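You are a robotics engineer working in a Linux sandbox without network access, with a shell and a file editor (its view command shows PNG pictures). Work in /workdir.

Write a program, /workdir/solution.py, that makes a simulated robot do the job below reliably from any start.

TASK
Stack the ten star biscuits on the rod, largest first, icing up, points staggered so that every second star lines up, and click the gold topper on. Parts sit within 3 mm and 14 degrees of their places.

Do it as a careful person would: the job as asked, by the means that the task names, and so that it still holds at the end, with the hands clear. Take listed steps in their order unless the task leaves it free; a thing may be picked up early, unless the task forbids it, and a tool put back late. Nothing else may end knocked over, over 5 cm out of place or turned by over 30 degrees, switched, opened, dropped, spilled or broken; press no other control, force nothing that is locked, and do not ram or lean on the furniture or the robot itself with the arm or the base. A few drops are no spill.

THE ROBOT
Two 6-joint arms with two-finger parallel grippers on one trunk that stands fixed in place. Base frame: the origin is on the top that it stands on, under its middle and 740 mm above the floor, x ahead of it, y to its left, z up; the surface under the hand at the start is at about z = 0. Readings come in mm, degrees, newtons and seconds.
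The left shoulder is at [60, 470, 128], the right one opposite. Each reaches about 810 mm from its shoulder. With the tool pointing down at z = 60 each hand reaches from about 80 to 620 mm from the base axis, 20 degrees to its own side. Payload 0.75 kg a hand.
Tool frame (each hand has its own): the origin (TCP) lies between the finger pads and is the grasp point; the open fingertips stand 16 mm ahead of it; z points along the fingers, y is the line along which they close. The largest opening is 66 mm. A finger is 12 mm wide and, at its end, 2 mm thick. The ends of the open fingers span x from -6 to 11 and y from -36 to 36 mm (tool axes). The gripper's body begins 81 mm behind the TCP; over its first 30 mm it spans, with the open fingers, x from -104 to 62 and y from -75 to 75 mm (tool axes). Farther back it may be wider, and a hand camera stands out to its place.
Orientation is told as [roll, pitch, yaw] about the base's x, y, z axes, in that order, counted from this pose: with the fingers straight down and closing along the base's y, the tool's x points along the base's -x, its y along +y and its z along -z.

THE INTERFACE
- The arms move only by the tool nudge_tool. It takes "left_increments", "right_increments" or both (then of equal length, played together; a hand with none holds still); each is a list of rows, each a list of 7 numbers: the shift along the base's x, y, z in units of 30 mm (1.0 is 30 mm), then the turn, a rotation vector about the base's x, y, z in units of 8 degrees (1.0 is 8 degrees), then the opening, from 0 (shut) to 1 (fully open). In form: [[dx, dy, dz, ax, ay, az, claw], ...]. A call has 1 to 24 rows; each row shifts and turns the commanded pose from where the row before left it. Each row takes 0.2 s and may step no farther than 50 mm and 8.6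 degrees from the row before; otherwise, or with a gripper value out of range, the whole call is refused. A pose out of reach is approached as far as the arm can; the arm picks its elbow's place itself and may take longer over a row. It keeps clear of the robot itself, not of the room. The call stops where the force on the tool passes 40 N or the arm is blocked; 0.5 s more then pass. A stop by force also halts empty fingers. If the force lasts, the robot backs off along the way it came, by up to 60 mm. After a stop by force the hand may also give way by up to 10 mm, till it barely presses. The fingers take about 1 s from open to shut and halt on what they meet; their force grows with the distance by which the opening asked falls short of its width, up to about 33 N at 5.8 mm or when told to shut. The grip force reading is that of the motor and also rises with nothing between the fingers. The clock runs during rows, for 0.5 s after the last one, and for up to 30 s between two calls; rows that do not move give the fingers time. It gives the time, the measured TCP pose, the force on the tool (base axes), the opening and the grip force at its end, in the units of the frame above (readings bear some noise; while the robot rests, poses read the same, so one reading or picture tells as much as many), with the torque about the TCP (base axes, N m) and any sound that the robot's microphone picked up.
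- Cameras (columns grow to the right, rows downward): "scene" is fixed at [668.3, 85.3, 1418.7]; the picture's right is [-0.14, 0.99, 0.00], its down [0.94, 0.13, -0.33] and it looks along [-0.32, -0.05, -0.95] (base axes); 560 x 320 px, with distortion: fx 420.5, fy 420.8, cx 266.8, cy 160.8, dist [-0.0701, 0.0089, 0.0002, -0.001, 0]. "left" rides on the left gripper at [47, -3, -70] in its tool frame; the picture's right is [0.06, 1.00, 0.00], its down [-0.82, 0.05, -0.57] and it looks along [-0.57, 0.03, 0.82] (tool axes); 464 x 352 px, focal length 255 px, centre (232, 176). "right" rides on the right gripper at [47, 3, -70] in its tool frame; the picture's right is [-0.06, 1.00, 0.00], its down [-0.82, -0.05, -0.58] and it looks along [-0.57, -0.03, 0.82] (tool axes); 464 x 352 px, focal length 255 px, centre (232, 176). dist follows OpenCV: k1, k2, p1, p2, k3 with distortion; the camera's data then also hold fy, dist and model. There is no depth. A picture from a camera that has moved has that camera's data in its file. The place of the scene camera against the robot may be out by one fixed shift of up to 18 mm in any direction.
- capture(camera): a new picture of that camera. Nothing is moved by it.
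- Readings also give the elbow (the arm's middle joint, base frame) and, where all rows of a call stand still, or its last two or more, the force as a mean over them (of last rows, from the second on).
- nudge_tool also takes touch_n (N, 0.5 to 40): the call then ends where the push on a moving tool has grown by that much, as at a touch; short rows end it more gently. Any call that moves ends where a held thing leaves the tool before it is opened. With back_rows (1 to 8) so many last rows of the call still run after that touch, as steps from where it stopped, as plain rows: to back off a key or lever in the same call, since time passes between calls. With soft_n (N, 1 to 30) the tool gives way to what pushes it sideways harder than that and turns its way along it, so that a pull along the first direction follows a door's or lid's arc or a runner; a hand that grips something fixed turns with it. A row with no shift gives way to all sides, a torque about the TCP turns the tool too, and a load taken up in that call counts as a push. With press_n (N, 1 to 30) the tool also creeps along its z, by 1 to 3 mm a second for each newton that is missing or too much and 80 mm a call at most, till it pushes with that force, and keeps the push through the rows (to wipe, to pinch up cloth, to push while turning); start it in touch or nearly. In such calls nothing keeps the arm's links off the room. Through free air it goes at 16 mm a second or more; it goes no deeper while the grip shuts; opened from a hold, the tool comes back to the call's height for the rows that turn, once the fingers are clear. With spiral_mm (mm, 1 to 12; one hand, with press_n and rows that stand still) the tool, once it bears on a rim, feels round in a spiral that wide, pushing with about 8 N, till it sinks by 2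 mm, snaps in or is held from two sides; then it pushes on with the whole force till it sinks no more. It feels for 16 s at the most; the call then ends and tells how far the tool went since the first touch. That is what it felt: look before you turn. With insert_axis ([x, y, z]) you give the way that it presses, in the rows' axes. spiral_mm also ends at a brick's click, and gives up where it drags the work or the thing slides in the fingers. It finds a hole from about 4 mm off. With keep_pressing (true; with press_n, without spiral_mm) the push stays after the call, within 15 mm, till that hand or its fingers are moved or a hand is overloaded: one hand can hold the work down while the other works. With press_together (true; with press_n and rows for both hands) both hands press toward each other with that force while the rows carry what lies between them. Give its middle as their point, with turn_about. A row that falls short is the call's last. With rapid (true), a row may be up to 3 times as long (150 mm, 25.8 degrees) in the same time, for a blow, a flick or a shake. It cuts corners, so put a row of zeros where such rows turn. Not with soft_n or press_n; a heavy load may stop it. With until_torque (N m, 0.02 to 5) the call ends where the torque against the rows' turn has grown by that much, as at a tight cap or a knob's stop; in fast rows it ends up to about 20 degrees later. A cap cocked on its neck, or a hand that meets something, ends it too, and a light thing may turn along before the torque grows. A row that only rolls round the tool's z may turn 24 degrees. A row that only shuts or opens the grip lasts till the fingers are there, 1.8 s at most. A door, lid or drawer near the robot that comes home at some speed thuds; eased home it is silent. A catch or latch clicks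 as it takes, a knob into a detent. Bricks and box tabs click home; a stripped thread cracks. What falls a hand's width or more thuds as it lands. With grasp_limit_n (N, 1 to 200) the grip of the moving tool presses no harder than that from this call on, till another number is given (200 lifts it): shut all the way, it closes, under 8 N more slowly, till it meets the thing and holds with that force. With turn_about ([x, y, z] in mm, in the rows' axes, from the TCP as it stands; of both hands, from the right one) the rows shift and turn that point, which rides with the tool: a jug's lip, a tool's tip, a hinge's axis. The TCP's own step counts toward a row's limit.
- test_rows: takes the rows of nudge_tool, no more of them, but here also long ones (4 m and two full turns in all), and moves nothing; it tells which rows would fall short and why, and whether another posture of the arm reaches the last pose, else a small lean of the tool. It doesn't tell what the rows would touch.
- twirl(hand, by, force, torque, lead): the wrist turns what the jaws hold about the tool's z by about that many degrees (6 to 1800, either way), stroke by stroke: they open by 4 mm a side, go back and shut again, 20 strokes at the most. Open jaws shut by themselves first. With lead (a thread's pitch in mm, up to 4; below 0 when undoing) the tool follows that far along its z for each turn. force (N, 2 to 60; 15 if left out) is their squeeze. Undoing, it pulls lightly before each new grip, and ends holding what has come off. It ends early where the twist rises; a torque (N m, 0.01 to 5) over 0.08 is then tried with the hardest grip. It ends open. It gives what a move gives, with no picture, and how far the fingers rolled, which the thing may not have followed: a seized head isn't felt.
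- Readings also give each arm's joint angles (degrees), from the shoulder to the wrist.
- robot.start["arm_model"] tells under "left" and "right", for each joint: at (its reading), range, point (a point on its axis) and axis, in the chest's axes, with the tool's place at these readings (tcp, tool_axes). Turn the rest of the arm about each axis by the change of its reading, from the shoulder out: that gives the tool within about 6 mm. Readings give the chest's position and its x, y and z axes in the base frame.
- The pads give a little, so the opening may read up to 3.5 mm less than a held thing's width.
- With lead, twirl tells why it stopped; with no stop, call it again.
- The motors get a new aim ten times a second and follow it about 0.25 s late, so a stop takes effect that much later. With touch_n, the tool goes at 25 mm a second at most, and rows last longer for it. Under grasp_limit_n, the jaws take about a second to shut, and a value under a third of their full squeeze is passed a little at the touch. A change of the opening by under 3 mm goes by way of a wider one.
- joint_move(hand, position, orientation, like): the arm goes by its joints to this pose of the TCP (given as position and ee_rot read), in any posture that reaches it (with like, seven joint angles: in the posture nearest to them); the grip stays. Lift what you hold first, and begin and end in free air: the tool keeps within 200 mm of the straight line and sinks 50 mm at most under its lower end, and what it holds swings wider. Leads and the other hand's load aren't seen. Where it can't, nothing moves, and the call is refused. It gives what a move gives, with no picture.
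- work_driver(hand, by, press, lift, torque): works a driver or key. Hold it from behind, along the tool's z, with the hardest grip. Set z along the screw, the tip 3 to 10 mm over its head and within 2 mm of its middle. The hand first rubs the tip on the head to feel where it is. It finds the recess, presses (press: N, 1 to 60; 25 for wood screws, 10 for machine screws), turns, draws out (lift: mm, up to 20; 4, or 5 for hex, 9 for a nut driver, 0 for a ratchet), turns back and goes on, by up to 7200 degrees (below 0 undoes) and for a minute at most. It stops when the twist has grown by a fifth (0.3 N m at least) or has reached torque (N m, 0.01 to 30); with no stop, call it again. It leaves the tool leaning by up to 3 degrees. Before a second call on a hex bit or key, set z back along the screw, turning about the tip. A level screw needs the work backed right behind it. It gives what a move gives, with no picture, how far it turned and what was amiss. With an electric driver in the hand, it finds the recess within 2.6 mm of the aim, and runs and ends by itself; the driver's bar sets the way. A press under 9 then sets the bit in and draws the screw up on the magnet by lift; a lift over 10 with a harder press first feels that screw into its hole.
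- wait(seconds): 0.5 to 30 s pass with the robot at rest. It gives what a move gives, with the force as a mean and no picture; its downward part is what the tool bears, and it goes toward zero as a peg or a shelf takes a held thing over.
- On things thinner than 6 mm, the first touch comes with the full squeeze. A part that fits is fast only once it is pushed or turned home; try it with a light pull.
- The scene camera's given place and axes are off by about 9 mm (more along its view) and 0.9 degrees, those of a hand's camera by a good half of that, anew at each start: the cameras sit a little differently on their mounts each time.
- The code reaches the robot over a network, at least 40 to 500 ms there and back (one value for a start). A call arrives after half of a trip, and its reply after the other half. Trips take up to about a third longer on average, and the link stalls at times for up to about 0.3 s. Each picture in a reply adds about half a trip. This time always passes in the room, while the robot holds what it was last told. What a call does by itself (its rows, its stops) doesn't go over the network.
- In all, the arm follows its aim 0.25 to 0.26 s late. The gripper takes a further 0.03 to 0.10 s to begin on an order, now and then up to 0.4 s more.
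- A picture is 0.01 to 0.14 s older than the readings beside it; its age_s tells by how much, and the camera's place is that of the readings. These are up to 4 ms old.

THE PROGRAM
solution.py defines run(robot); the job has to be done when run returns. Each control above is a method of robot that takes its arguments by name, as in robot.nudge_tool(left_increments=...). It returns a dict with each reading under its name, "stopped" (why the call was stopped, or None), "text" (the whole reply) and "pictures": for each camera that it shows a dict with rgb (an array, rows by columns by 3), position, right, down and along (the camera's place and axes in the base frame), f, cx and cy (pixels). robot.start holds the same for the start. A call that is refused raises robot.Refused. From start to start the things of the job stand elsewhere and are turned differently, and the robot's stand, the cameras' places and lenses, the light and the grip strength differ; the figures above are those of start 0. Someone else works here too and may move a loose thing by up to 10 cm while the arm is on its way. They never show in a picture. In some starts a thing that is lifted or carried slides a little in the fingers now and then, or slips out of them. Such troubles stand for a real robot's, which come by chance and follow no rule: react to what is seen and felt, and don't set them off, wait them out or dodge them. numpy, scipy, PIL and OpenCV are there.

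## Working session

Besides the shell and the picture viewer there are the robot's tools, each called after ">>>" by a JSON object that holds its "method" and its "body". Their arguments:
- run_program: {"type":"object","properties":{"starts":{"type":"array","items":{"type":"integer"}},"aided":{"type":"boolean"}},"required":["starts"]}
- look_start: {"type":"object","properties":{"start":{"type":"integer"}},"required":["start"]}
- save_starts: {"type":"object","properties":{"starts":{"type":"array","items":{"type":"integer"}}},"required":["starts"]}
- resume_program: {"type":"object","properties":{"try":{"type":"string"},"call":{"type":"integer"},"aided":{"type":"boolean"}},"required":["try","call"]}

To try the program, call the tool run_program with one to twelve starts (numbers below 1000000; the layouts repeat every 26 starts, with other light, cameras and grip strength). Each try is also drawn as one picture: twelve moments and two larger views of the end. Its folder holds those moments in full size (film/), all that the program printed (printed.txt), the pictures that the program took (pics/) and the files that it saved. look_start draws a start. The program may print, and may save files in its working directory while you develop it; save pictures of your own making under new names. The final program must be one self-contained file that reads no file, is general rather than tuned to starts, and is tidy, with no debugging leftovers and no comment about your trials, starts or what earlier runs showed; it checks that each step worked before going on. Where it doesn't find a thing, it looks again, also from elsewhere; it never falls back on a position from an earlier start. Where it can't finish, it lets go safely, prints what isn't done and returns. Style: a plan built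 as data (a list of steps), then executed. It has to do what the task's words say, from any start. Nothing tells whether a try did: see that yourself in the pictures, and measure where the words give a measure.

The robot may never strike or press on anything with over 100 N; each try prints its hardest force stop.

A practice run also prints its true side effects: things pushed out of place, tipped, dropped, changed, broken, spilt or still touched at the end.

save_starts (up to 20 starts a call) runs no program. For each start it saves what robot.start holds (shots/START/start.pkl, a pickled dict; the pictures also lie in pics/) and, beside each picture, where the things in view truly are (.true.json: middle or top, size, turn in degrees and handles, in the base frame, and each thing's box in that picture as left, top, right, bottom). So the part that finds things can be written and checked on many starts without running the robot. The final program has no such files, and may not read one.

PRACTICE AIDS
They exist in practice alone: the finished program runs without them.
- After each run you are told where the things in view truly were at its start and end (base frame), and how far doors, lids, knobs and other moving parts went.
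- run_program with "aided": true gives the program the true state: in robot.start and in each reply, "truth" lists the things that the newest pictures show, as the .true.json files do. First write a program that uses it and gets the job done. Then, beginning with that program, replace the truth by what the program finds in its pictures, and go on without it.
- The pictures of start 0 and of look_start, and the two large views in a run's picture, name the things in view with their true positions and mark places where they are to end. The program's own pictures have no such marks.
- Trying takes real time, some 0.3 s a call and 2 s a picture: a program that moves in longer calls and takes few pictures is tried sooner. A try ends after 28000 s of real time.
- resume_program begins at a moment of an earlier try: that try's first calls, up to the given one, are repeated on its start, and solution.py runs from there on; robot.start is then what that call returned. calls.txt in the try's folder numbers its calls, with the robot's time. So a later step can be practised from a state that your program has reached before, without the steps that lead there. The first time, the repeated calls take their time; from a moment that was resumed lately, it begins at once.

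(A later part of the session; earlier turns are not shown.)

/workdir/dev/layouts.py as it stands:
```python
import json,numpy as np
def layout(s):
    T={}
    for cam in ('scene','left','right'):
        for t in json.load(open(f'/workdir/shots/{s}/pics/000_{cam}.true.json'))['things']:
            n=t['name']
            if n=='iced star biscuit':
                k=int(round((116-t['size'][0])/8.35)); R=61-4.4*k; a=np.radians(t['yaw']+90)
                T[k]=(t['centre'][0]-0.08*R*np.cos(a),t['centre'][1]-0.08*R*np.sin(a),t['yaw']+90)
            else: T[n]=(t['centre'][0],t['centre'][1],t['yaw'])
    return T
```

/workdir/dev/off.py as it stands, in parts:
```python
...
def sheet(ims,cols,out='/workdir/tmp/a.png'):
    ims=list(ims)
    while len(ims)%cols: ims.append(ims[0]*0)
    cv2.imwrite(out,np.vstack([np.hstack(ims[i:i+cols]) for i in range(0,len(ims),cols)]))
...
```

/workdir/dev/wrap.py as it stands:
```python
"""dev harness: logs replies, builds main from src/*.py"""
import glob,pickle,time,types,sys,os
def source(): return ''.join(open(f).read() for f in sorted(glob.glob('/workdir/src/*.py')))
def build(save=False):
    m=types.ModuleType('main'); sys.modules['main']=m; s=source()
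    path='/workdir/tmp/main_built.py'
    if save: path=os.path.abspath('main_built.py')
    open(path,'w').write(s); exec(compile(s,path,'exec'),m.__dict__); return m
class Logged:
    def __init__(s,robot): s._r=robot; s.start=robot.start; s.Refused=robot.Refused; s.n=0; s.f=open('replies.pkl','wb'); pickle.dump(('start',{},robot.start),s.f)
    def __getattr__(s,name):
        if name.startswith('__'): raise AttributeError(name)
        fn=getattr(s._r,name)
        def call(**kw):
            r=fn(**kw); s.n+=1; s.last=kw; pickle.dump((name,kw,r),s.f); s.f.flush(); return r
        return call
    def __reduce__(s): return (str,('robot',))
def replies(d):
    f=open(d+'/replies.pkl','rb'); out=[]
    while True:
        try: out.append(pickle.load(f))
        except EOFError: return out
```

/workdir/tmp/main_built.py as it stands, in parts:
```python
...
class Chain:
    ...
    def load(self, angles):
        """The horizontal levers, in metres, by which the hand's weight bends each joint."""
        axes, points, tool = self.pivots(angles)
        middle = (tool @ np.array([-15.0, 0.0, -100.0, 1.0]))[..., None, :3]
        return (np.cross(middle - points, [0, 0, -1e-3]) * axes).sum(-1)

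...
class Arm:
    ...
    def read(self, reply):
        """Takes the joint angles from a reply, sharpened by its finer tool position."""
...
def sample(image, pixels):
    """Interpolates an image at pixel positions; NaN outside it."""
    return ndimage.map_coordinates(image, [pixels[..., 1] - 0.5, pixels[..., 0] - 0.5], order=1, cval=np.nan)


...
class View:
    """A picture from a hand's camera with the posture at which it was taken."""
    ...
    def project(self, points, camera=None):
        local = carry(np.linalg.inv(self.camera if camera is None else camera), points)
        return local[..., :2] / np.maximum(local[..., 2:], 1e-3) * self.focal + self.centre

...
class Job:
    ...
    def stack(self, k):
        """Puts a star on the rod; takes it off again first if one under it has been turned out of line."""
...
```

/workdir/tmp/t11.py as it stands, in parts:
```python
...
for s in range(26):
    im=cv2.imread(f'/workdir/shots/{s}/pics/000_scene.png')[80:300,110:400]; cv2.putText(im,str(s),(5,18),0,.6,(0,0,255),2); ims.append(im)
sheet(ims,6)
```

```bash
cd /workdir && cat src/b_arm.py src/c_vision.py
```

```text
# ---------------------------------------------------------------- the arms

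class Trouble(Exception):
    """A step did not go as planned and has to be tried anew."""


class Arm:
    """Moves one arm in true coordinates, allowing for its joints' offsets and friction."""

    SLACK = np.array([0.13, 0.6, 0.4, 0.1, 0.2, 0.17])    # half of each unloaded joint's dead band
    SPREAD = np.repeat([0.6, 3.0, 1.0, 5.0, 7.0, 0.35], 3)    # of the calibration's values

    def __init__(self, robot, side):
        self.robot, self.side = robot, side
        start = robot.start
        self.chain = Chain(start["arm_model"][side], np.array(start["chest position"]))
        self.lens = camera_pose(start["pictures"][side])
        self.lens = np.linalg.inv(self.chain.tool) @ self.lens
        self.calibration = np.zeros(18)    # joint offsets and flex, the arm's shift, the camera's shift and turn
        self.lag = np.zeros(6)             # where the command lies in each joint's dead band
        self.claw = 1.0
        self.part = self.held = None       # what the hand holds, and its pose in the tool's frame
        self.sounds = ""
        self.mate = None                   # the other arm
        self.read(start)

    def read(self, reply):
        """Takes the joint angles from a reply, sharpened by its finer tool position."""
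        side = self.side
        angles = np.array(reply[side + "_joint angles"])[JOINTS]
        turn = Rotation.from_euler("xyz", reply[side + "_ee_rot"], degrees=True).as_matrix() @ HAND_DOWN
        error = difference(pose(reply[side + "_position"], turn), self.chain.forward(angles))
        weights = np.r_[[8.0] * 3, [20.0] * 3]
        slopes = np.vstack([self.chain.jacobian(angles) * weights[:, None], 20 * np.eye(6)])
        self.angles = angles + np.linalg.lstsq(slopes, np.r_[error * weights, np.zeros(6)], rcond=None)[0]
        self.width = reply[side + "_gripper_width"]
        self.sounds += reply.get("heard", "")
        self.reply = reply

    def creep(self, reply):
        """Notes how far the arm has crept toward its command while at rest."""
        command = self.angles + self.lag
        self.read(reply)
        self.lag = command - self.angles

    def bend(self, angles, calibration=None):
        """How far the joints truly are from their readings."""
        values = self.calibration if calibration is None else calibration
        return values[:6] + self.chain.load(angles) * [0, values[6], values[7], values[8], values[8], 0]

    def tool(self, angles=None, calibration=None):
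        angles = self.angles if angles is None else angles
        values = self.calibration if calibration is None else calibration
        return shifted(self.chain.forward(angles + self.bend(angles, values)), values[9:12])

    def mount(self, calibration=None):
        return nudged(self.lens, (self.calibration if calibration is None else calibration)[12:])

    def posture(self, goal):
        """The readings at which the tool truly has this pose, or None."""
        angles = self.chain.inverse(shifted(goal, -self.calibration[9:12]))
        return None if angles is None else angles - self.bend(angles - self.bend(angles))

    def near_posture(self, goal):
        angles = self.chain.refine(shifted(goal, -self.calibration[9:12]), self.angles + self.bend(self.angles))
        return angles - self.bend(angles - self.bend(angles))

    def look(self):
        return View(self, self.robot.capture(camera=self.side)["pictures"][self.side], self.angles)

    def send(self, rows, **options):
        """Plays rows and returns why they were stopped, or None."""
        for first in range(0, len(rows), 24):
            self.read(self.robot.nudge_tool(**{self.side + "_increments": rows[first:first + 24]}, **options))
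            self.mate.creep(self.reply)
            if self.reply["stopped"]:
                return self.reply["stopped"]
        return None

    def follow(self, postures):
        """Runs through joint postures, one a row, leading each joint by its dead band."""
        before, lag = self.angles, self.lag
        aims = [before + lag]
        slack = self.SLACK + [0, 1.4, 0, 0, 0, 0] * np.abs(self.chain.load(postures[-1]))
        for earlier, angles in zip([before] + postures[:-1], postures):
            step = angles - earlier
            lead = np.sign(step) * np.clip(np.sign(step) * lag, slack, slack + 0.45)
            share = np.minimum(1, np.abs(step) / 0.02)
            lag = share * lead + (1 - share) * 0.7 * lag
            aims.append(angles + lag)
        frames = self.chain.forward(np.array(aims))
        rows = []
        for earlier, frame in zip(frames, frames[1:]):
            step = difference(frame, earlier)
            parts = int(max(np.linalg.norm(step[:3]) / 48, np.linalg.norm(step[3:]) / 8.4)) + 1
            rows += [[*(step[:3] / 30 / parts), *(step[3:] / 8 / parts), self.claw]] * parts
        stopped = self.send(rows)
        if stopped:
            self.lag = np.zeros(6)
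            raise Trouble(f"the {self.side} arm was stopped: {stopped}")
        left = aims[-1] - self.angles
        edge = np.clip(left, -slack, slack)
        moved = np.abs(self.angles - before)
        self.lag = np.where(moved > 0.1, left - np.clip(left - edge, -0.3, 0.3), left)
        self.lag = np.where(moved > 3, np.clip(lag, -slack, slack), self.lag)

    def travel(self, *postures):
        """Goes through postures along straight lines in joint space, easing in and out."""
        corners = np.array([self.angles, *postures])
        lengths = []
        for earlier, later in zip(corners, corners[1:]):
            frames = self.chain.forward(np.linspace(earlier, later, 6))
            steps = np.array([difference(b, a) for a, b in zip(frames, frames[1:])])
            lengths.append(max(np.linalg.norm(steps[:, :3], axis=1).sum() / 36,
                               np.linalg.norm(steps[:, 3:], axis=1).sum() / 7.5, 1e-3))
        path = []
        for earlier, later, length in zip(corners, corners[1:], lengths):
            count = int(length) + 3
            pace = np.minimum(1, np.minimum(np.arange(count) + 1, count - np.arange(count)) / 2.5)
            path += [earlier + (later - earlier) * share for share in np.cumsum(pace) / pace.sum()]
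        self.follow(path)

    def glide(self, goal, pace=8.0):
        """Moves the tool along a straight line, `pace` mm a row."""
        start = self.tool()
        step = difference(goal, start)
        count = int(max(np.linalg.norm(step[:3]) / pace, np.linalg.norm(step[3:]) / 4)) + 2
        self.follow([self.near_posture(nudged(start, step * share)) for share in np.arange(1, count + 1) / count])

    def miss(self, goal, point):
        """The shift and turn that would bring a point of the tool to where the goal puts it."""
        tool = self.tool()
        return np.r_[carry(goal, point) - carry(tool, point), difference(goal, tool)[3:]]

    def slopes(self, point):
        """How a point of the tool shifts and turns for each degree of each joint."""
        slopes = self.chain.jacobian(self.angles)
        slopes[:3] += np.radians(np.cross(slopes[3:].T, self.tool()[:3, :3] @ point)).T
        return slopes

    def fall(self, point):
        """How a point of the tool shifts and turns for each mm that the shoulder alone lowers it."""
        way = self.slopes(point)[:, 1]
        return way / -way[2]

    def give(self):
        """By how many mm the shoulder yields for each newton that pushes the tool up."""
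        return np.linalg.norm(self.tool()[:2, 3] - self.chain.shoulder[:2]) ** 2 / 4.5e5

    def plunge(self, goal, point, depth):
        """Lowers a point by the shoulder alone, the steadiest move; returns how far below its goal it gets."""
        drop = depth - self.miss(goal, point)[2]
        if drop > 0.3:
            change = np.array([0, drop / -self.slopes(point)[2, 1], 0, 0, 0, 0])
            self.follow([self.angles + change * share for share in np.linspace(0, 1, 3 + int(drop / 2))[1:]])
        return self.miss(goal, point)[2]

    def centre(self, goal, point, within, tries=12):
        """Corrects with the waist and wrist until a plunge would take a point through its goal."""
        for attempt in range(tries):
            error = self.miss(goal, point)
            error += self.fall(point) * error[2]
            if np.hypot(*error[:2]) < within * (1 + attempt / tries):
                return
            slopes = self.slopes(point)
            slopes += np.outer(self.fall(point), slopes[2])
            weights = np.array([3, 3, 0, 0.5, 0.5, 0.5])
            effort = np.diag([2.0, 1e3, 1e3, 1.0, 1.0, 1.5])
            change = np.linalg.lstsq(np.vstack([slopes * weights[:, None], effort]),
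                                     np.r_[error * weights, np.zeros(6)], rcond=None)[0]
            change[np.abs(change) < 0.035] = 0
            self.follow([self.angles + change * share for share in (0.5, 1.0, 1.0)])

    def poise(self, goal, point, gap):
        """Glides to where a plunge of `gap` would bring a point of the tool to its goal."""
        self.glide(self.tool(self.near_posture(goal) + [0, gap / self.slopes(point)[2, 1], 0, 0, 0, 0]))

    def grip(self, width, **options):
        """Sets the fingers' opening; 0 squeezes."""
        self.claw = float(np.clip(width / OPENING, 0, 1))
        self.send([[0, 0, 0, 0, 0, 0, self.claw]] * 2, **options)


# ---------------------------------------------------------------- pictures

def camera_pose(picture):
    axes = np.array([picture["right"], picture["down"], picture["along"]]).T
    return pose(picture["position"], Rotation.from_matrix(axes).as_matrix())


def sample(image, pixels):
    """Interpolates an image at pixel positions; NaN outside it."""
    return ndimage.map_coordinates(image, [pixels[..., 1] - 0.5, pixels[..., 0] - 0.5], order=1, cval=np.nan)


def hull_of(corners):
    return corners[cv2.convexHull(corners.astype(np.float32), returnPoints=False)[:, 0]]


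def outside(pixels, corners):
    """How far pixels lie outside the convex hull of some corners; below zero within it."""
    hull = hull_of(corners)
    normals = (np.roll(hull, -1, 0) - hull)[:, ::-1] * [1, -1]
    normals /= np.linalg.norm(normals, axis=1)[:, None] + 1e-9
    return (pixels @ normals.T - (hull * normals).sum(1)).max(1)


class View:
    """A picture from a hand's camera with the posture at which it was taken."""

    def __init__(self, arm, picture, angles):
        self.arm, self.angles, self.width = arm, angles, arm.width
        self.rgb = picture["rgb"].astype(np.float32)
        self.focal, self.centre = picture["f"], np.array([picture["cx"], picture["cy"]])
        red, green, blue = np.moveaxis(self.rgb, -1, 0)
        self.vivid = green - 0.4 * red - 0.6 * blue    # near zero for wood, dough and all greys
        self.golden = np.minimum(self.vivid, 0.23 * red + 0.13 * green - 0.36 * blue)    # and for icing too
        self.warmth = (red - blue) / (red + green + blue + 20)
        self.redness = (red - green) / (red + green + blue + 20)
        self.iced = (self.vivid > 20) & (green > red + 8)
        self.baked = (self.redness > 0.095) & (self.golden < 12)
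        dark = (cv2.GaussianBlur(self.rgb.max(-1), (0, 0), 1) < 0.45 * np.percentile(self.rgb.max(-1), 80))
        labels, _ = ndimage.label(dark & (self.vivid < 12) & (np.abs(red - blue) < 25))
        self.hidden = ndimage.binary_dilation((np.bincount(labels.ravel()) > 3000)[labels] & (labels > 0),
                                              iterations=3)    # by the fingers

    @property
    def tool(self):
        return self.arm.tool(self.angles)

    @property
    def camera(self):
        return self.tool @ self.arm.mount()

    def project(self, points, camera=None):
        local = carry(np.linalg.inv(self.camera if camera is None else camera), points)
        return local[..., :2] / np.maximum(local[..., 2:], 1e-3) * self.focal + self.centre

    def hide(self, pieces, frame, margin=4):
        """Marks what some convex pieces cover as hidden too."""
        cover = np.zeros(self.hidden.shape, np.uint8)
        for piece in pieces:
            cv2.fillConvexPoly(cover, hull_of(self.project(carry(frame, piece))).astype(np.int32), 1)
        self.hidden = self.hidden | ndimage.binary_dilation(cover, iterations=margin)

    def shows(self, pixels):
        """Which pixels lie in the picture and are not hidden."""
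        return sample(self.hidden.astype(np.float32), pixels) < 0.01

    def rays(self, pixels):
        """Lines of sight in the camera's frame."""
        return np.c_[(pixels - self.centre) / self.focal, np.ones(len(pixels))]

    def cast(self, pixels, height, camera=None):
        """Where lines of sight meet a level plane, and the size of a pixel there."""
        camera = self.camera if camera is None else camera
        rays = self.rays(pixels) @ camera[:3, :3].T
        depth = (height - camera[2, 3]) / np.minimum(rays[:, 2], -1e-3)
        return camera[:3, 3] + rays * depth[:, None], np.abs(depth) / self.focal

    def normals(self, points, tangents, camera):
        along = self.project(points + 0.01 * tangents, camera) - self.project(points, camera)
        return along[:, ::-1] * [-1, 1] / (np.linalg.norm(along, axis=1)[:, None] + 1e-12)

    def contrast(self, image, points, tangents, shifts, gap, camera):
        """How much an image rises across each edge point of a model, at each of some shifts of the model."""
        pixels, step = self.project(points + shifts[:, None], camera), gap * self.normals(points, tangents, camera)
        return np.nan_to_num(sample(image, pixels + step) - sample(image, pixels - step))

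    def edges(self, image, points, tangents, reach, camera):
        """Seeks the steepest rise of an image across the projected edges of a model."""
        pixels, normals = self.project(points, camera), self.normals(points, tangents, camera)
        offsets = np.arange(-reach - 1, reach + 1.1, 0.5)
        profiles = sample(cv2.GaussianBlur(image, (0, 0), 0.7), pixels[:, None] + normals[:, None] * offsets[:, None])
        rises = np.nan_to_num(profiles[:, 3:] - profiles[:, :-3])
        best = np.clip(rises.argmax(1), 1, rises.shape[1] - 2)
        before, rise, after = (rises[np.arange(len(best)), best + step] for step in (-1, 0, 1))
        offset = offsets[best] + 0.75 + 0.25 * (after - before) / np.maximum(2 * rise - before - after, 1e-6)
        peak = (rise >= before) & (rise >= after)
        return Edges(self, pixels + normals * np.where(peak, offset, 0)[:, None], normals, rise * peak)

    def outlines(self, image, mask, least):
        """Sub-pixel outlines of the blobs in a mask, where an image falls to half, less what borders on the fingers."""
        labels, _ = ndimage.label(mask)
        for label, box in enumerate(ndimage.find_objects(labels), 1):
            box = tuple(slice(max(side.start - 4, 0), side.stop + 4) for side in box)
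            blob, values = labels[box] == label, image[box]
            core = ndimage.binary_erosion(blob).astype(np.float32)
            if blob.sum() < least or not core.any():
                continue
            weight = cv2.GaussianBlur(core, (0, 0), 4)
            level = values - cv2.GaussianBlur(values * core, (0, 0), 4) / (weight + 1e-6) / 2
            usable = ndimage.binary_dilation(blob, iterations=2) & (weight > 1e-3) & ~self.hidden[box]
            points = []
            for step, (a, b) in (((1, 0), (np.s_[:, :-1], np.s_[:, 1:])), ((0, 1), (np.s_[:-1], np.s_[1:]))):
                crossing = (level[a] * level[b] < 0) & usable[a] & usable[b]
                share = level[a][crossing] / (level[a][crossing] - level[b][crossing])
                points.append(np.argwhere(crossing)[:, ::-1] + np.outer(share, step))
            corner = np.array([box[1].start, box[0].start]) + 0.5
            yield np.vstack(points) + corner, np.argwhere(blob)[:, ::-1] + corner

    def icing(self):
        return self.outlines(self.vivid, self.iced, 70)

    def gold(self):
        mask = ndimage.binary_opening((self.golden > np.minimum(19, 4 + 0.1 * self.rgb[..., 0])) & (self.redness > 0))
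        return [(self.halfway(outline, self.golden), area) for outline, area in self.outlines(self.golden, mask, 50)]

    def dough(self):
        image, mask = self.redness - 0.03, ndimage.binary_opening(self.baked)
        return [(self.halfway(outline, image), area) for outline, area in self.outlines(image, mask, 70)]

    def halfway(self, pixels, image):
        """Moves a blob's outline to where the light is halfway between that on its two sides."""
        slopes = np.array([sample(slope, pixels) for slope in np.gradient(cv2.GaussianBlur(image, (0, 0), 1))[::-1]]).T
        outward = -slopes / (np.linalg.norm(slopes, axis=1)[:, None] + 1e-9)
        spots = pixels[:, None] + outward[:, None] * np.arange(-1.5, 3.6, 0.25)[:, None]
        light = np.stack([sample(self.rgb[..., colour], spots) for colour in range(3)], -1)
        change = light - light[:, :1]
        shares = (change * change[:, -1:]).sum(-1) / ((change[:, -1:] ** 2).sum(-1) + 1e-9)
        within = np.clip((0.7 - np.maximum.accumulate(shares, axis=1)) / 0.4, 0, 1).sum(1)
        moved = pixels + outward * (0.25 * within[:, None] - 1.625)
        return moved[np.isfinite(within) & self.shows(np.nan_to_num(spots[:, -3]))]


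@dataclass
class Edges:
    """Where the edges of a model were found in a picture, and how strong they are."""
    view: View
    pixels: np.ndarray
    normals: np.ndarray
    strength: np.ndarray

    def errors(self, points, camera=None):
        return ((self.view.project(points, camera) - self.pixels) * self.normals).sum(1)


def finger_outline(width):
    """Points and tangents on the outline of both fingers, as the hand's camera sees it."""
    points, tangents = [], []
    for side in (-1, 1):
        inner, outer = np.array([0, side * width / 2, 0]), np.array([0, side * (width / 2 + 1.47), 0])
        for corner, way, spots, sense in (
                (TIP_FRONT + inner, [-0.35, 0.1 * side, -1], np.linspace(3, 30, 12), 1),
                (TIP_FRONT + inner, [1, 0, 0], np.linspace(2, 8, 10), -1),
                (TIP_BACK + outer, [0.2, 0.45 * side, -1], np.linspace(3, 22, 12), -1)):
            points.append(corner + np.outer(spots, way))
            tangents.append(np.outer(np.full(len(spots), sense * side), way))
    return np.vstack(points), np.vstack(tangents)


def icing_error(points, notch):
    """Signed distance of points in a star's frame from the nearest edge of its icing."""
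    radius = np.hypot(points[:, 0], points[:, 1])
    angle = np.abs(wrap(np.arctan2(points[:, 1], points[:, 0]), 0.4 * np.pi))
    flank = radius * np.sin(angle + FLANK) - notch * np.sin(0.2 * np.pi + FLANK)
    return np.where(radius < (ICING_HOLE + notch) / 2, ICING_HOLE - radius, flank)


def on_straight_edges(points, notch):
    """False near the points' ends, where the pearls sit."""
    return np.hypot(points[:, 0], points[:, 1]) < 2.0 * notch - 5.0


@dataclass
class Sighting:
    """A star as one picture shows it."""
    view: View
    outline: np.ndarray
    place: np.ndarray    # x, y, yaw and the radius of the icing's notches
    misfit: float
    share: float         # how much of the outline is seen

    @property
    def frame(self):
        return flat_pose(*self.place[:2], 0, self.place[2])


def fit_flat_star(view, outline, guesses):
    """Fits a star on the table to an outline, from the best of some guesses."""
    points, pixel = view.cast(outline[::max(1, len(outline) // 200)], THICK)

    def local(place):
        cos, sin = np.cos(np.radians(place[2])), np.sin(np.radians(place[2]))
        return (points[:, :2] - place[:2]) @ np.array([[cos, -sin], [sin, cos]])

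    def cost(place):
        return np.minimum(np.abs(icing_error(local(place), place[3]) / pixel), 4).mean()

    place = min(guesses, key=cost)
    place = solve(lambda p: (icing_error(local(p), p[3]) / pixel, []), place, (3.0, 1.5))
    used = on_straight_edges(local(place), place[3])
    if used.sum() < 15:
        return None
    place = solve(lambda p: ((icing_error(local(p), p[3]) / pixel)[used], []), place, (0.6,))
    errors = np.abs(icing_error(local(place), place[3]) / pixel)
    spots = local(place)[(errors < 1.5) & (np.hypot(*local(place).T) > 0.8 * place[3])]
    sectors = np.bincount((np.degrees(np.arctan2(spots[:, 1], spots[:, 0])) % 360 // 18).astype(int), minlength=20)
    return Sighting(view, outline, place, np.percentile(errors[used], 70), (sectors > 0).mean())


def flat_stars(view):
    """All stars in a picture that lie flat on the table and show most of their outline."""
    found = []
    for outline, area in view.icing():
        points, pixel = view.cast(area, THICK)
        if len(outline) < 30 or pixel.max() > 2.6:
            continue
        middle = points[:, :2].mean(0)
        size = np.sqrt(((points[:, :2] - middle) ** 2).sum(1).mean()) / 1.07
        guesses = [np.r_[middle + size * np.array([dx, dy]), yaw, size * scale]
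                   for yaw in range(0, 72, 12) for scale in (0.95, 1.1)
                   for dx, dy in ((0, 0), (0.25, 0), (-0.25, 0), (0, 0.25), (0, -0.25))]
        star = fit_flat_star(view, outline, guesses)
        if star and star.misfit < 0.9 and star.share >= 0.7 and 7 < star.place[3] < 36:
            found.append(star)
    return found
```

```bash
cd /workdir && ls shots | tr '\n' ' '; ls shots/168/pics; python - <<'E'
import json
d=json.load(open('shots/168/pics/000_scene.true.json'))
print(json.dumps(d)[:1800])
E
cat dev/sheet.py; python dev/sheet.py tmp/a.png 3 1 shots/168/pics/000_scene.png shots/0/pics/000_scene.png shots/1/pics/000_scene.png shots/2/pics/000_scene.png shots/3/pics/000_scene.png shots/4/pics/000_scene.png shots/5/pics/000_scene.png shots/6/pics/000_scene.png shots/7/pics/000_scene.png
```

```text
0 1 10 11 12 13 14 15 16 168 17 18 19 2 20 21 22 23 24 25 3 4 5 6 7 8 9 000_left.json
000_left.png
000_left.true.json
000_right.json
000_right.png
000_right.true.json
000_scene.json
000_scene.png
000_scene.true.json
{"time_s": 0.0, "things": [{"name": "biscuit tree stand", "centre": [196.0, -40.0, 77.0], "size": [140.0, 140.0, 153.0], "yaw": -96.0, "tilt": 0, "foot_top_z": [0.0, 153.0], "box": [262, 139, 296, 173]}, {"name": "iced star biscuit", "centre": [108.0, -319.0, 6.0], "size": [116.0, 111.0, 12.0], "yaw": -19.0, "tilt": 0, "foot_top_z": [0.0, 12.0], "box": [263, 77, 290, 102]}, {"name": "iced star biscuit", "centre": [189.0, 143.0, 6.0], "size": [107.0, 103.0, 12.0], "yaw": 100.0, "tilt": 0, "foot_top_z": [0.0, 12.0], "box": [281, 184, 307, 210]}, {"name": "iced star biscuit", "centre": [367.0, 387.0, 6.0], "size": [99.0, 95.0, 12.0], "yaw": -167.0, "tilt": 0, "foot_top_z": [0.0, 12.0], "box": [264, 259, 289, 285]}, {"name": "iced star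 biscuit", "centre": [288.0, -203.0, 6.0], "size": [91.0, 87.0, 12.0], "yaw": 77.0, "tilt": 0, "foot_top_z": [0.0, 12.0], "box": [241, 122, 256, 135]}, {"name": "iced star biscuit", "centre": [189.0, 354.0, 6.0], "size": [82.0, 79.0, 12.0], "yaw": -172.0, "tilt": 0, "foot_top_z": [0.0, 12.0], "box": [304, 247, 319, 258]}, {"name": "iced star biscuit", "centre": [292.0, -375.0, 6.0], "size": [74.0, 71.0, 12.0], "yaw": -143.0, "tilt": 0, "foot_top_z": [0.0, 12.0], "box": [225, 83, 238, 99]}, {"name": "iced star biscuit", "centre": [431.0, 28.0, 6.0], "size": [66.0, 63.0, 12.0], "yaw": -148.0, "tilt": 0, "foot_top_z": [0.0, 12.0], "box": [225, 183, 240, 199]}, {"name": "iced star biscuit", "centre": [348.0, -83.0, 6.0], "size": [57.0, 55.0, 12.0], "yaw": 62.0, "tilt": 0, "foot_top_z": [0.0, 12.0]}, {"name": "iced star biscuit", "centre": [461.0, 230.0, 6.0], "size": [49.0, 47.0, 12.0], "yaw": 27.0, "tilt": 0, "foot_top_z": [0.0, 12.0], "box": [234, 233, 245, 246]}, {"name": "iced star biscuit", "centre": [434.0, -116.0, 6.0], "size": [41.0, 39.0,
import sys,cv2,numpy as np,glob,os
# usage: sheet.py out cols scale files...
out,cols,sc=sys.argv[1],int(sys.argv[2]),float(sys.argv[3]); ims=[]
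for f in sys.argv[4:]:
    im=cv2.imread(f); im=cv2.resize(im,(int(464*sc),int(352*sc)),interpolation=cv2.INTER_CUBIC if sc>1 else cv2.INTER_AREA)
    cv2.putText(im,os.path.basename(f)[:-4],(5,im.shape[0]-6),0,0.5,(0,255,255),1); ims.append(im)
while len(ims)%cols: ims.append(ims[0]*0)
cv2.imwrite(out,np.vstack([np.hstack(ims[i:i+cols]) for i in range(0,len(ims),cols)]))
```

View /workdir/tmp/a.png

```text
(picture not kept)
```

```bash
cd /workdir && cat > tmp/rect.py <<'E'
import json,cv2,numpy as np,sys
ims=[]
for s in sys.argv[1:]:
    p=json.load(open(f'shots/{s}/pics/000_scene.json')); im=cv2.imread(f'shots/{s}/pics/000_scene.png')
    xs=np.arange(900,-300,-4.);ys=np.arange(800,-800,-4.)
    X,Y=np.meshgrid(xs,ys,indexing='ij'); P=np.stack([X,Y,0*X],-1).reshape(-1,3)-p['position']
    R=np.array([p['right'],p['down'],p['along']]); L=P@R.T
    K=np.array([[p['f'],0,p['cx']],[0,p.get('fy',p['f']),p['cy']],[0,0,1]])
    uv=cv2.projectPoints(L,np.zeros(3),np.zeros(3),K,np.array(p.get('dist',[0]*5),float))[0].reshape(*X.shape,2).astype(np.float32)
    o=cv2.remap(im,uv[...,0]-.5,uv[...,1]-.5,1)
    f=lambda x,y:(int((800-y)/4),int((900-x)/4))
    cv2.rectangle(o,f(670,550),f(-185,-550),(0,0,255),1); cv2.putText(o,s,(5,20),0,.6,(0,255,255),1); ims.append(o)
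while len(ims)%4: ims.append(ims[0]*0)
cv2.imwrite('tmp/a.png',np.vstack([np.hstack(ims[i:i+4]) for i in range(0,len(ims),4)]))
E
timeout 200 python tmp/rect.py 168 0 1 2 3 4 5 6 7 8 9 10 11 12 13 14
```

```text
(no output)
```

View /workdir/tmp/a.png

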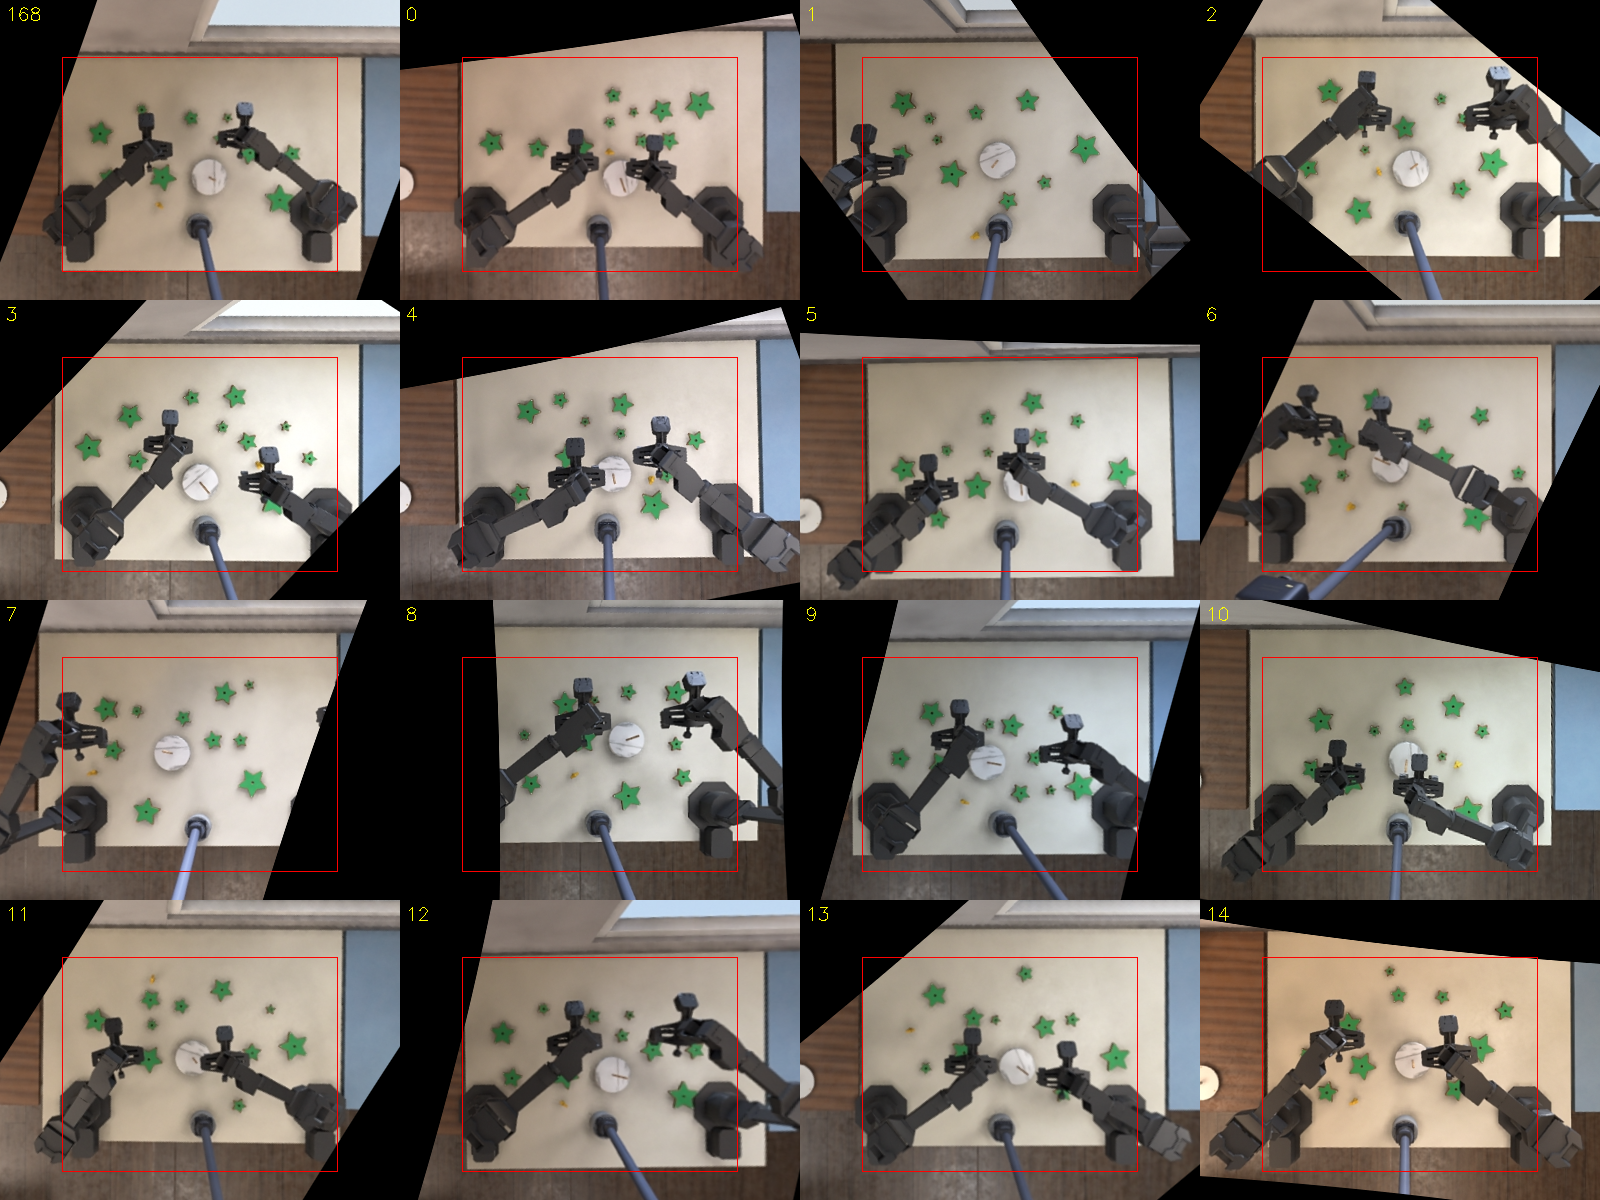

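```bash
cd /workdir && timeout 200 python tmp/rect.py 15 16 17 18 19 20 21 22 23 24 25; cp tmp/a.png tmp/b.png; ls runs | tail -70 | tr '\n' ' '; cat dev/off.py; cat dev/dry.py; grep -n -i "stop" runs/062_start168/calls.txt | cut -c1-260 | head -20; ls runs/062_start168
```

```text
055_start18 055_start19 055_start20 055_start21 055_start22 055_start23 055_start24 055_start25 056_start104 056_start105 056_start106 056_start107 056_start108 056_start109 056_start110 056_start111 056_start112 056_start113 057_start108 057_start114 057_start115 057_start116 057_start117 057_start118 057_start119 057_start120 057_start121 057_start122 058_start123 058_start124 058_start125 058_start126 058_start127 058_start128 058_start129 058_start130 058_start131 058_start132 059_start133 059_start134 059_start135 059_start136 059_start137 059_start138 060_start133 060_start135 060_start136 060_start137 060_start139 060_start140 061_start141 061_start142 061_start143 061_start144 061_start145 061_start146 061_start147 061_start148 061_start149 061_start150 062_start160 062_start161 062_start162 062_start163 062_start164 062_start165 062_start166 062_start167 062_start168 062_start169 import sys,pickle; sys.path.insert(0,'/workdir/dev')
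import wrap; m=wrap.build(); import numpy as np, cv2
from layouts import layout
np.set_printoptions(precision=2,suppress=True,linewidth=170)
class R: pass
def load(d):
    rep=wrap.replies(d); r=R(); r.start=rep[0][2]
    arms={s:m.Arm(r,s) for s in('left','right')}; views=[]
    for i,(name,kw,x) in enumerate(rep[1:],1):
        if name=='capture':
            if kw['camera']=='scene': continue
            a=arms[kw['camera']]; v=m.View(a,x['pictures'][a.side],a.angles); v.n=i; views.append(v)
        elif 'left_position' in x:
            for a in arms.values():
                if a.side+'_increments' in kw or name=='wait': a.read(x)
    return r,arms,views
def draw(v,pts=(),scale=2,cols=((0,0,255),(255,0,0),(0,255,255),(255,0,255))):
    im=cv2.resize(v.rgb.astype(np.uint8)[:,:,::-1],None,fx=scale,fy=scale,interpolation=cv2.INTER_CUBIC)
    for P,c in zip(pts,cols):
        for p in np.reshape(P,(-1,2)):
            if np.isfinite(p).all() and np.abs(p).max()<3000: cv2.circle(im,(int(p[0]*scale),int(p[1]*scale)),1,c,-1)
    return im
def sheet(ims,cols,out='/workdir/tmp/a.png'):
    ims=list(ims)
    while len(ims)%cols: ims.append(ims[0]*0)
    cv2.imwrite(out,np.vstack([np.hstack(ims[i:i+cols]) for i in range(0,len(ims),cols)]))
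class Lazy:
    def __init__(s): s.raw={}; s.done={}
    def __contains__(s,n): return n in s.raw
    def __iter__(s): return iter(s.raw)
    def __getitem__(s,n):
        if n not in s.done:
            a,p,q,w=s.raw[n]; v=s.done[n]=m.View(a,p,q); v.width=w
        return s.done[n]
def loadck(d,ck=99):
    """job from a checkpoint + the views of that run, with that job's calibration"""
    _,job=pickle.load(open(f'/workdir/runs/{d}/ck{ck}.pkl','rb')); rep=wrap.replies('/workdir/runs/'+d); views=Lazy()
    first=min(int(l[1:l.index(']')]) for l in open(f'/workdir/runs/{d}/log.txt') if l[0]=='[')
    arms={a.side:a for a in job.arms}
    for i,(name,kw,x) in enumerate(rep):
        if name=='capture':
            if kw['camera']=='scene': continue
            a=arms[kw['camera']]; p=x['pictures'][a.side]; views.raw[first+i]=(a,p,a.angles,a.width)
        elif 'left_position' in x:
            for a in arms.values(): a.read(x)
    return job,views
"""planner dry run on the true layouts"""
import sys,time; sys.path.insert(0,'/workdir/dev')
from off import *
def dry(s):
    r=R(); r.start=pickle.load(open(f'/workdir/shots/{s}/start.pkl','rb')); job=m.Job(r); L=layout(s); room=job.room; out=[]; worst=[99]
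    def travel(arm,*ps):
        pieces=m.hand_pieces(arm.width)+([m.carry(arm.held,arm.part.corners)] if arm.part else [])
        c=[arm.angles,*ps]; path=np.vstack([np.linspace(a,b,20) for a,b in zip(c,c[1:])])
        if room.tip is not None: worst[0]=min(worst[0],room.clearance(arm,path,pieces).min())
        arm.angles=np.array(ps[-1])
    m.Arm.travel=travel
    for a in job.arms: a.angles=m.polar_posture(a,*m.PARKED)
    for k in range(10):
        if k not in L: return print(s,'star',k,'unknown')
        room.loose[job.stars[k]]=m.flat_pose(L[k][0],L[k][1],0,L[k][2])
    t=L['star topper']; room.loose[job.topper]=m.flat_pose(t[0],t[1],0,t[2]); room.tip=np.r_[L['biscuit tree stand'][:2],153.]
    for part in job.stars+[job.topper]:
        try:
            worst[0]=99; t0=time.process_time()
            _,arm,frame,lean=job.choose(part,room.loose[part]); job.make_way(arm); arm.width=66
            room.go(arm,arm.posture(m.raised(frame@part.gate(lean),45)))
            arm.part,arm.held=part,np.linalg.inv(part.grasp(lean)); del room.loose[part]; arm.width=part.span; arm.claw=0
            arm.angles=arm.posture(m.raised(frame@part.grasp(lean),45))
            ways=job.ways_on(arm,part,part.grasp(lean))
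            if not ways: raise m.Trouble('no way on')
            yaws=[m.yaw_of(f) for c,f in ways if c<ways[0][0]+6]
            yaw=next((y for y in yaws if part is not job.topper or job.lookout(arm,y) is not None),yaws[0])
            if part is job.topper and job.lookout(arm,yaw) is None: out.append('NO-WITNESS')
            el=[]
            for side in (-1,1): room.go(arm,job.viewpoint(arm,yaw,side)); el.append(arm.angles[2])
            if min(el)<30: out.append('elbow%.0f'%min(el))
            if part is job.topper and job.lookout(arm,yaw) is not None:
                arm.angles=arm.posture(job.on_rod(arm,yaw,178)); room.go(arm.mate,job.lookout(arm,yaw))
            out.append(f'{arm.side[0]}{lean}'+(f'(gap {worst[0]:.0f})' if worst[0]<8 else '')+(f'(cost {ways[0][0]:.0f})' if ways[0][0]>4 else '')+(f'({time.process_time()-t0:.0f}s)' if time.process_time()-t0>4 else ''))
        except m.Trouble as e:
            out.append(f'[{part.name}: {e}]'); room.loose.pop(part,None); yaw=0 if part is job.topper or not part.k else job.right_yaw(part); ways=None
        room.stack[part]=m.flat_pose(*room.tip[:2],part.seat,yaw)
        if ways: arm.angles=arm.posture(m.raised(room.stack[part]@part.grasp(lean),16)@m.pose([0,0,-45]))
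        arm.part=None; arm.width=part.opening
    print(s,*out,flush=True)
if __name__=='__main__':
    for s in map(int,sys.argv[1:]): dry(s)
calls.txt
film
film.png
pics
printed.txt
solution.py
```

View /workdir/tmp/b.png

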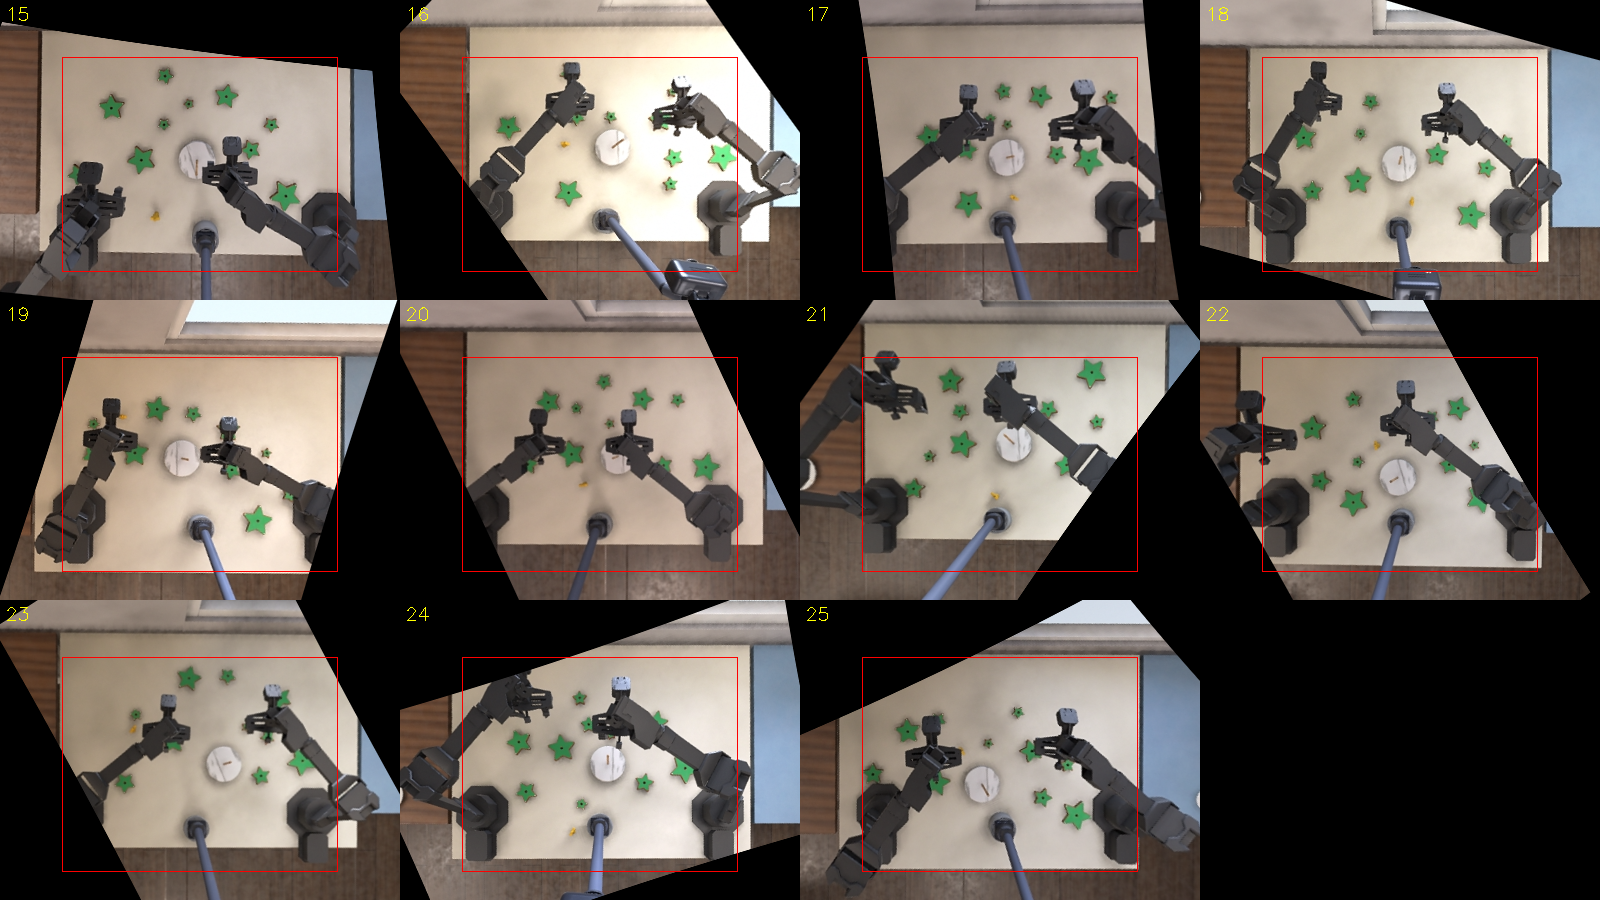

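```bash
cd /workdir && ls runs/061_start141 runs/055_start18 runs/058_start123 runs/057_start114| tr '\n' ' '; nproc; free -g | head -2; df -h . | tail -1; grep -n "def replies" -A14 dev/wrap.py; sed -n 526,546p runs/062_start168/calls.txt | cut -c1-200; cat dev/layouts.py
```

```text
runs/055_start18: calls.txt ck0.pkl ck1.pkl ck10.pkl ck11.pkl ck12.pkl ck2.pkl ck3.pkl ck4.pkl ck5.pkl ck6.pkl ck7.pkl ck8.pkl ck9.pkl ck99.pkl film.png follow.pkl log.txt main_built.py printed.txt solution.py  runs/057_start114: calls.txt ck0.pkl ck1.pkl ck10.pkl ck11.pkl ck12.pkl ck2.pkl ck3.pkl ck4.pkl ck5.pkl ck6.pkl ck7.pkl ck8.pkl ck9.pkl ck99.pkl film film.png follow.pkl log.txt main_built.py pics printed.txt replies.pkl solution.py truths.pkl  runs/058_start123: calls.txt ck0.pkl ck1.pkl ck10.pkl ck11.pkl ck12.pkl ck2.pkl ck3.pkl ck4.pkl ck5.pkl ck6.pkl ck7.pkl ck8.pkl ck9.pkl ck99.pkl film film.png follow.pkl log.txt main_built.py pics printed.txt replies.pkl solution.py truths.pkl  runs/061_start141: calls.txt ck0.pkl ck1.pkl ck10.pkl ck11.pkl ck12.pkl ck2.pkl ck3.pkl ck4.pkl ck5.pkl ck6.pkl ck7.pkl ck8.pkl ck9.pkl ck99.pkl film film.png follow.pkl log.txt main_built.py pics printed.txt replies.pkl solution.py truths.pkl 2
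               total        used        free      shared  buff/cache   available
Mem:               3           0           3           0           0           3
/dev/vda        252G  8.5G   73G  11% /
18:def replies(d):
19-    f=open(d+'/replies.pkl','rb'); out=[]
20-    while True:
21-        try: out.append(pickle.load(f))
22-        except EOFError: return out
526 811.8 s nudge_tool
527 815.7 s nudge_tool
528 818.9 s nudge_tool
529 820.5 s nudge_tool
530 822.3 s nudge_tool
531 824.3 s nudge_tool
532 825.7 s nudge_tool
533 827.5 s nudge_tool
534 828.6 s nudge_tool
535 830.4 s nudge_tool
536 831.6 s nudge_tool
537 833.5 s nudge_tool
538 835.2 s nudge_tool
539 836.4 s nudge_tool
540 838.1 s nudge_tool
541 839.2 s nudge_tool
542 840.9 s nudge_tool
543 842.2 s nudge_tool
544 844.0 s nudge_tool
545 845.9 s nudge_tool
546 849.3 s nudge_tool
import json,numpy as np
def layout(s):
    T={}
    for cam in ('scene','left','right'):
        for t in json.load(open(f'/workdir/shots/{s}/pics/000_{cam}.true.json'))['things']:
            n=t['name']
            if n=='iced star biscuit':
                k=int(round((116-t['size'][0])/8.35)); R=61-4.4*k; a=np.radians(t['yaw']+90)
                T[k]=(t['centre'][0]-0.08*R*np.cos(a),t['centre'][1]-0.08*R*np.sin(a),t['yaw']+90)
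            else: T[n]=(t['centre'][0],t['centre'][1],t['yaw'])
    return T
```

```bash
cd /workdir && mkdir -p tmp/sv && cat > tmp/mksv.py <<'E'
import sys,glob,os; sys.path.insert(0,'/workdir/dev')
from off import *
for d in sorted(glob.glob('/workdir/runs/*/replies.pkl')):
    d=os.path.dirname(d); name=os.path.basename(d); s=name.split('start')[1]
    if os.path.exists(f'tmp/sv/{s}.pkl') or not os.path.exists(d+'/ck0.pkl') or int(name[:3])<57: continue
    try: _,job=pickle.load(open(d+'/ck0.pkl','rb'))
    except Exception as e: print(name,e); continue
    arms={a.side:a for a in job.arms}; out=[]; f=open(d+'/replies.pkl','rb')
    while len(out)<24:
        n,kw,x=pickle.load(f)
        if n=='capture':
            a=arms[kw['camera']]; p=x['pictures'][a.side]; out.append((a.side,p,a.angles))
        elif 'left_position' in x:
            for a in arms.values(): a.read(x)
    pickle.dump((job,out),open(f'tmp/sv/{s}.pkl','wb')); print(s,len(job.room.loose),end='; ')
E
timeout 500 python tmp/mksv.py
cat > tmp/mos.py <<'E'
import sys,glob,os,warnings; sys.path.insert(0,'/workdir/dev')
from off import *
warnings.simplefilter('ignore')
def sv(s):
    job,out=pickle.load(open(f'/workdir/tmp/sv/{s}.pkl','rb')); arms={a.side:a for a in job.arms}
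    return job,[m.View(arms[a],p,q) for a,p,q in out]
def mosaic(views):
    xs=np.arange(900,-300,-4.);ys=np.arange(800,-800,-4.)
    X,Y=np.meshgrid(xs,ys,indexing='ij'); P=np.stack([X,Y,0*X],-1)
    st=[]
    for v in views:
        px=v.project(P); st.append(np.stack([m.sample(np.where(v.hidden,np.nan,v.rgb[...,c]),px) for c in (2,1,0)],-1))
    return np.nan_to_num(np.nanmedian(st,0)).astype(np.uint8)
if __name__=='__main__':
    ims=[]
    for s in sys.argv[1:]:
        o=mosaic(sv(s)[1]); cv2.putText(o,s,(5,20),0,.6,(0,255,255),1); ims.append(o)
    sheet(ims,4)
E
timeout 300 python tmp/mos.py 114 115 116 117 120 123 135 141
```

```text
108 0; 114 0; 115 0; 116 0; 117 0; 118 0; 119 0; 120 0; 121 0; 122 0; 123 0; 124 0; 125 0; 126 0; 127 0; 128 0; 129 0; 130 0; 131 0; 132 0; 133 0; 134 0; 135 0; 136 0; 137 0; 138 0; 139 0; 140 0; 141 0; 142 0; 143 0; 144 0; 145 0; 146 0; 147 0; 148 0; 149 0; 150 0; 
```

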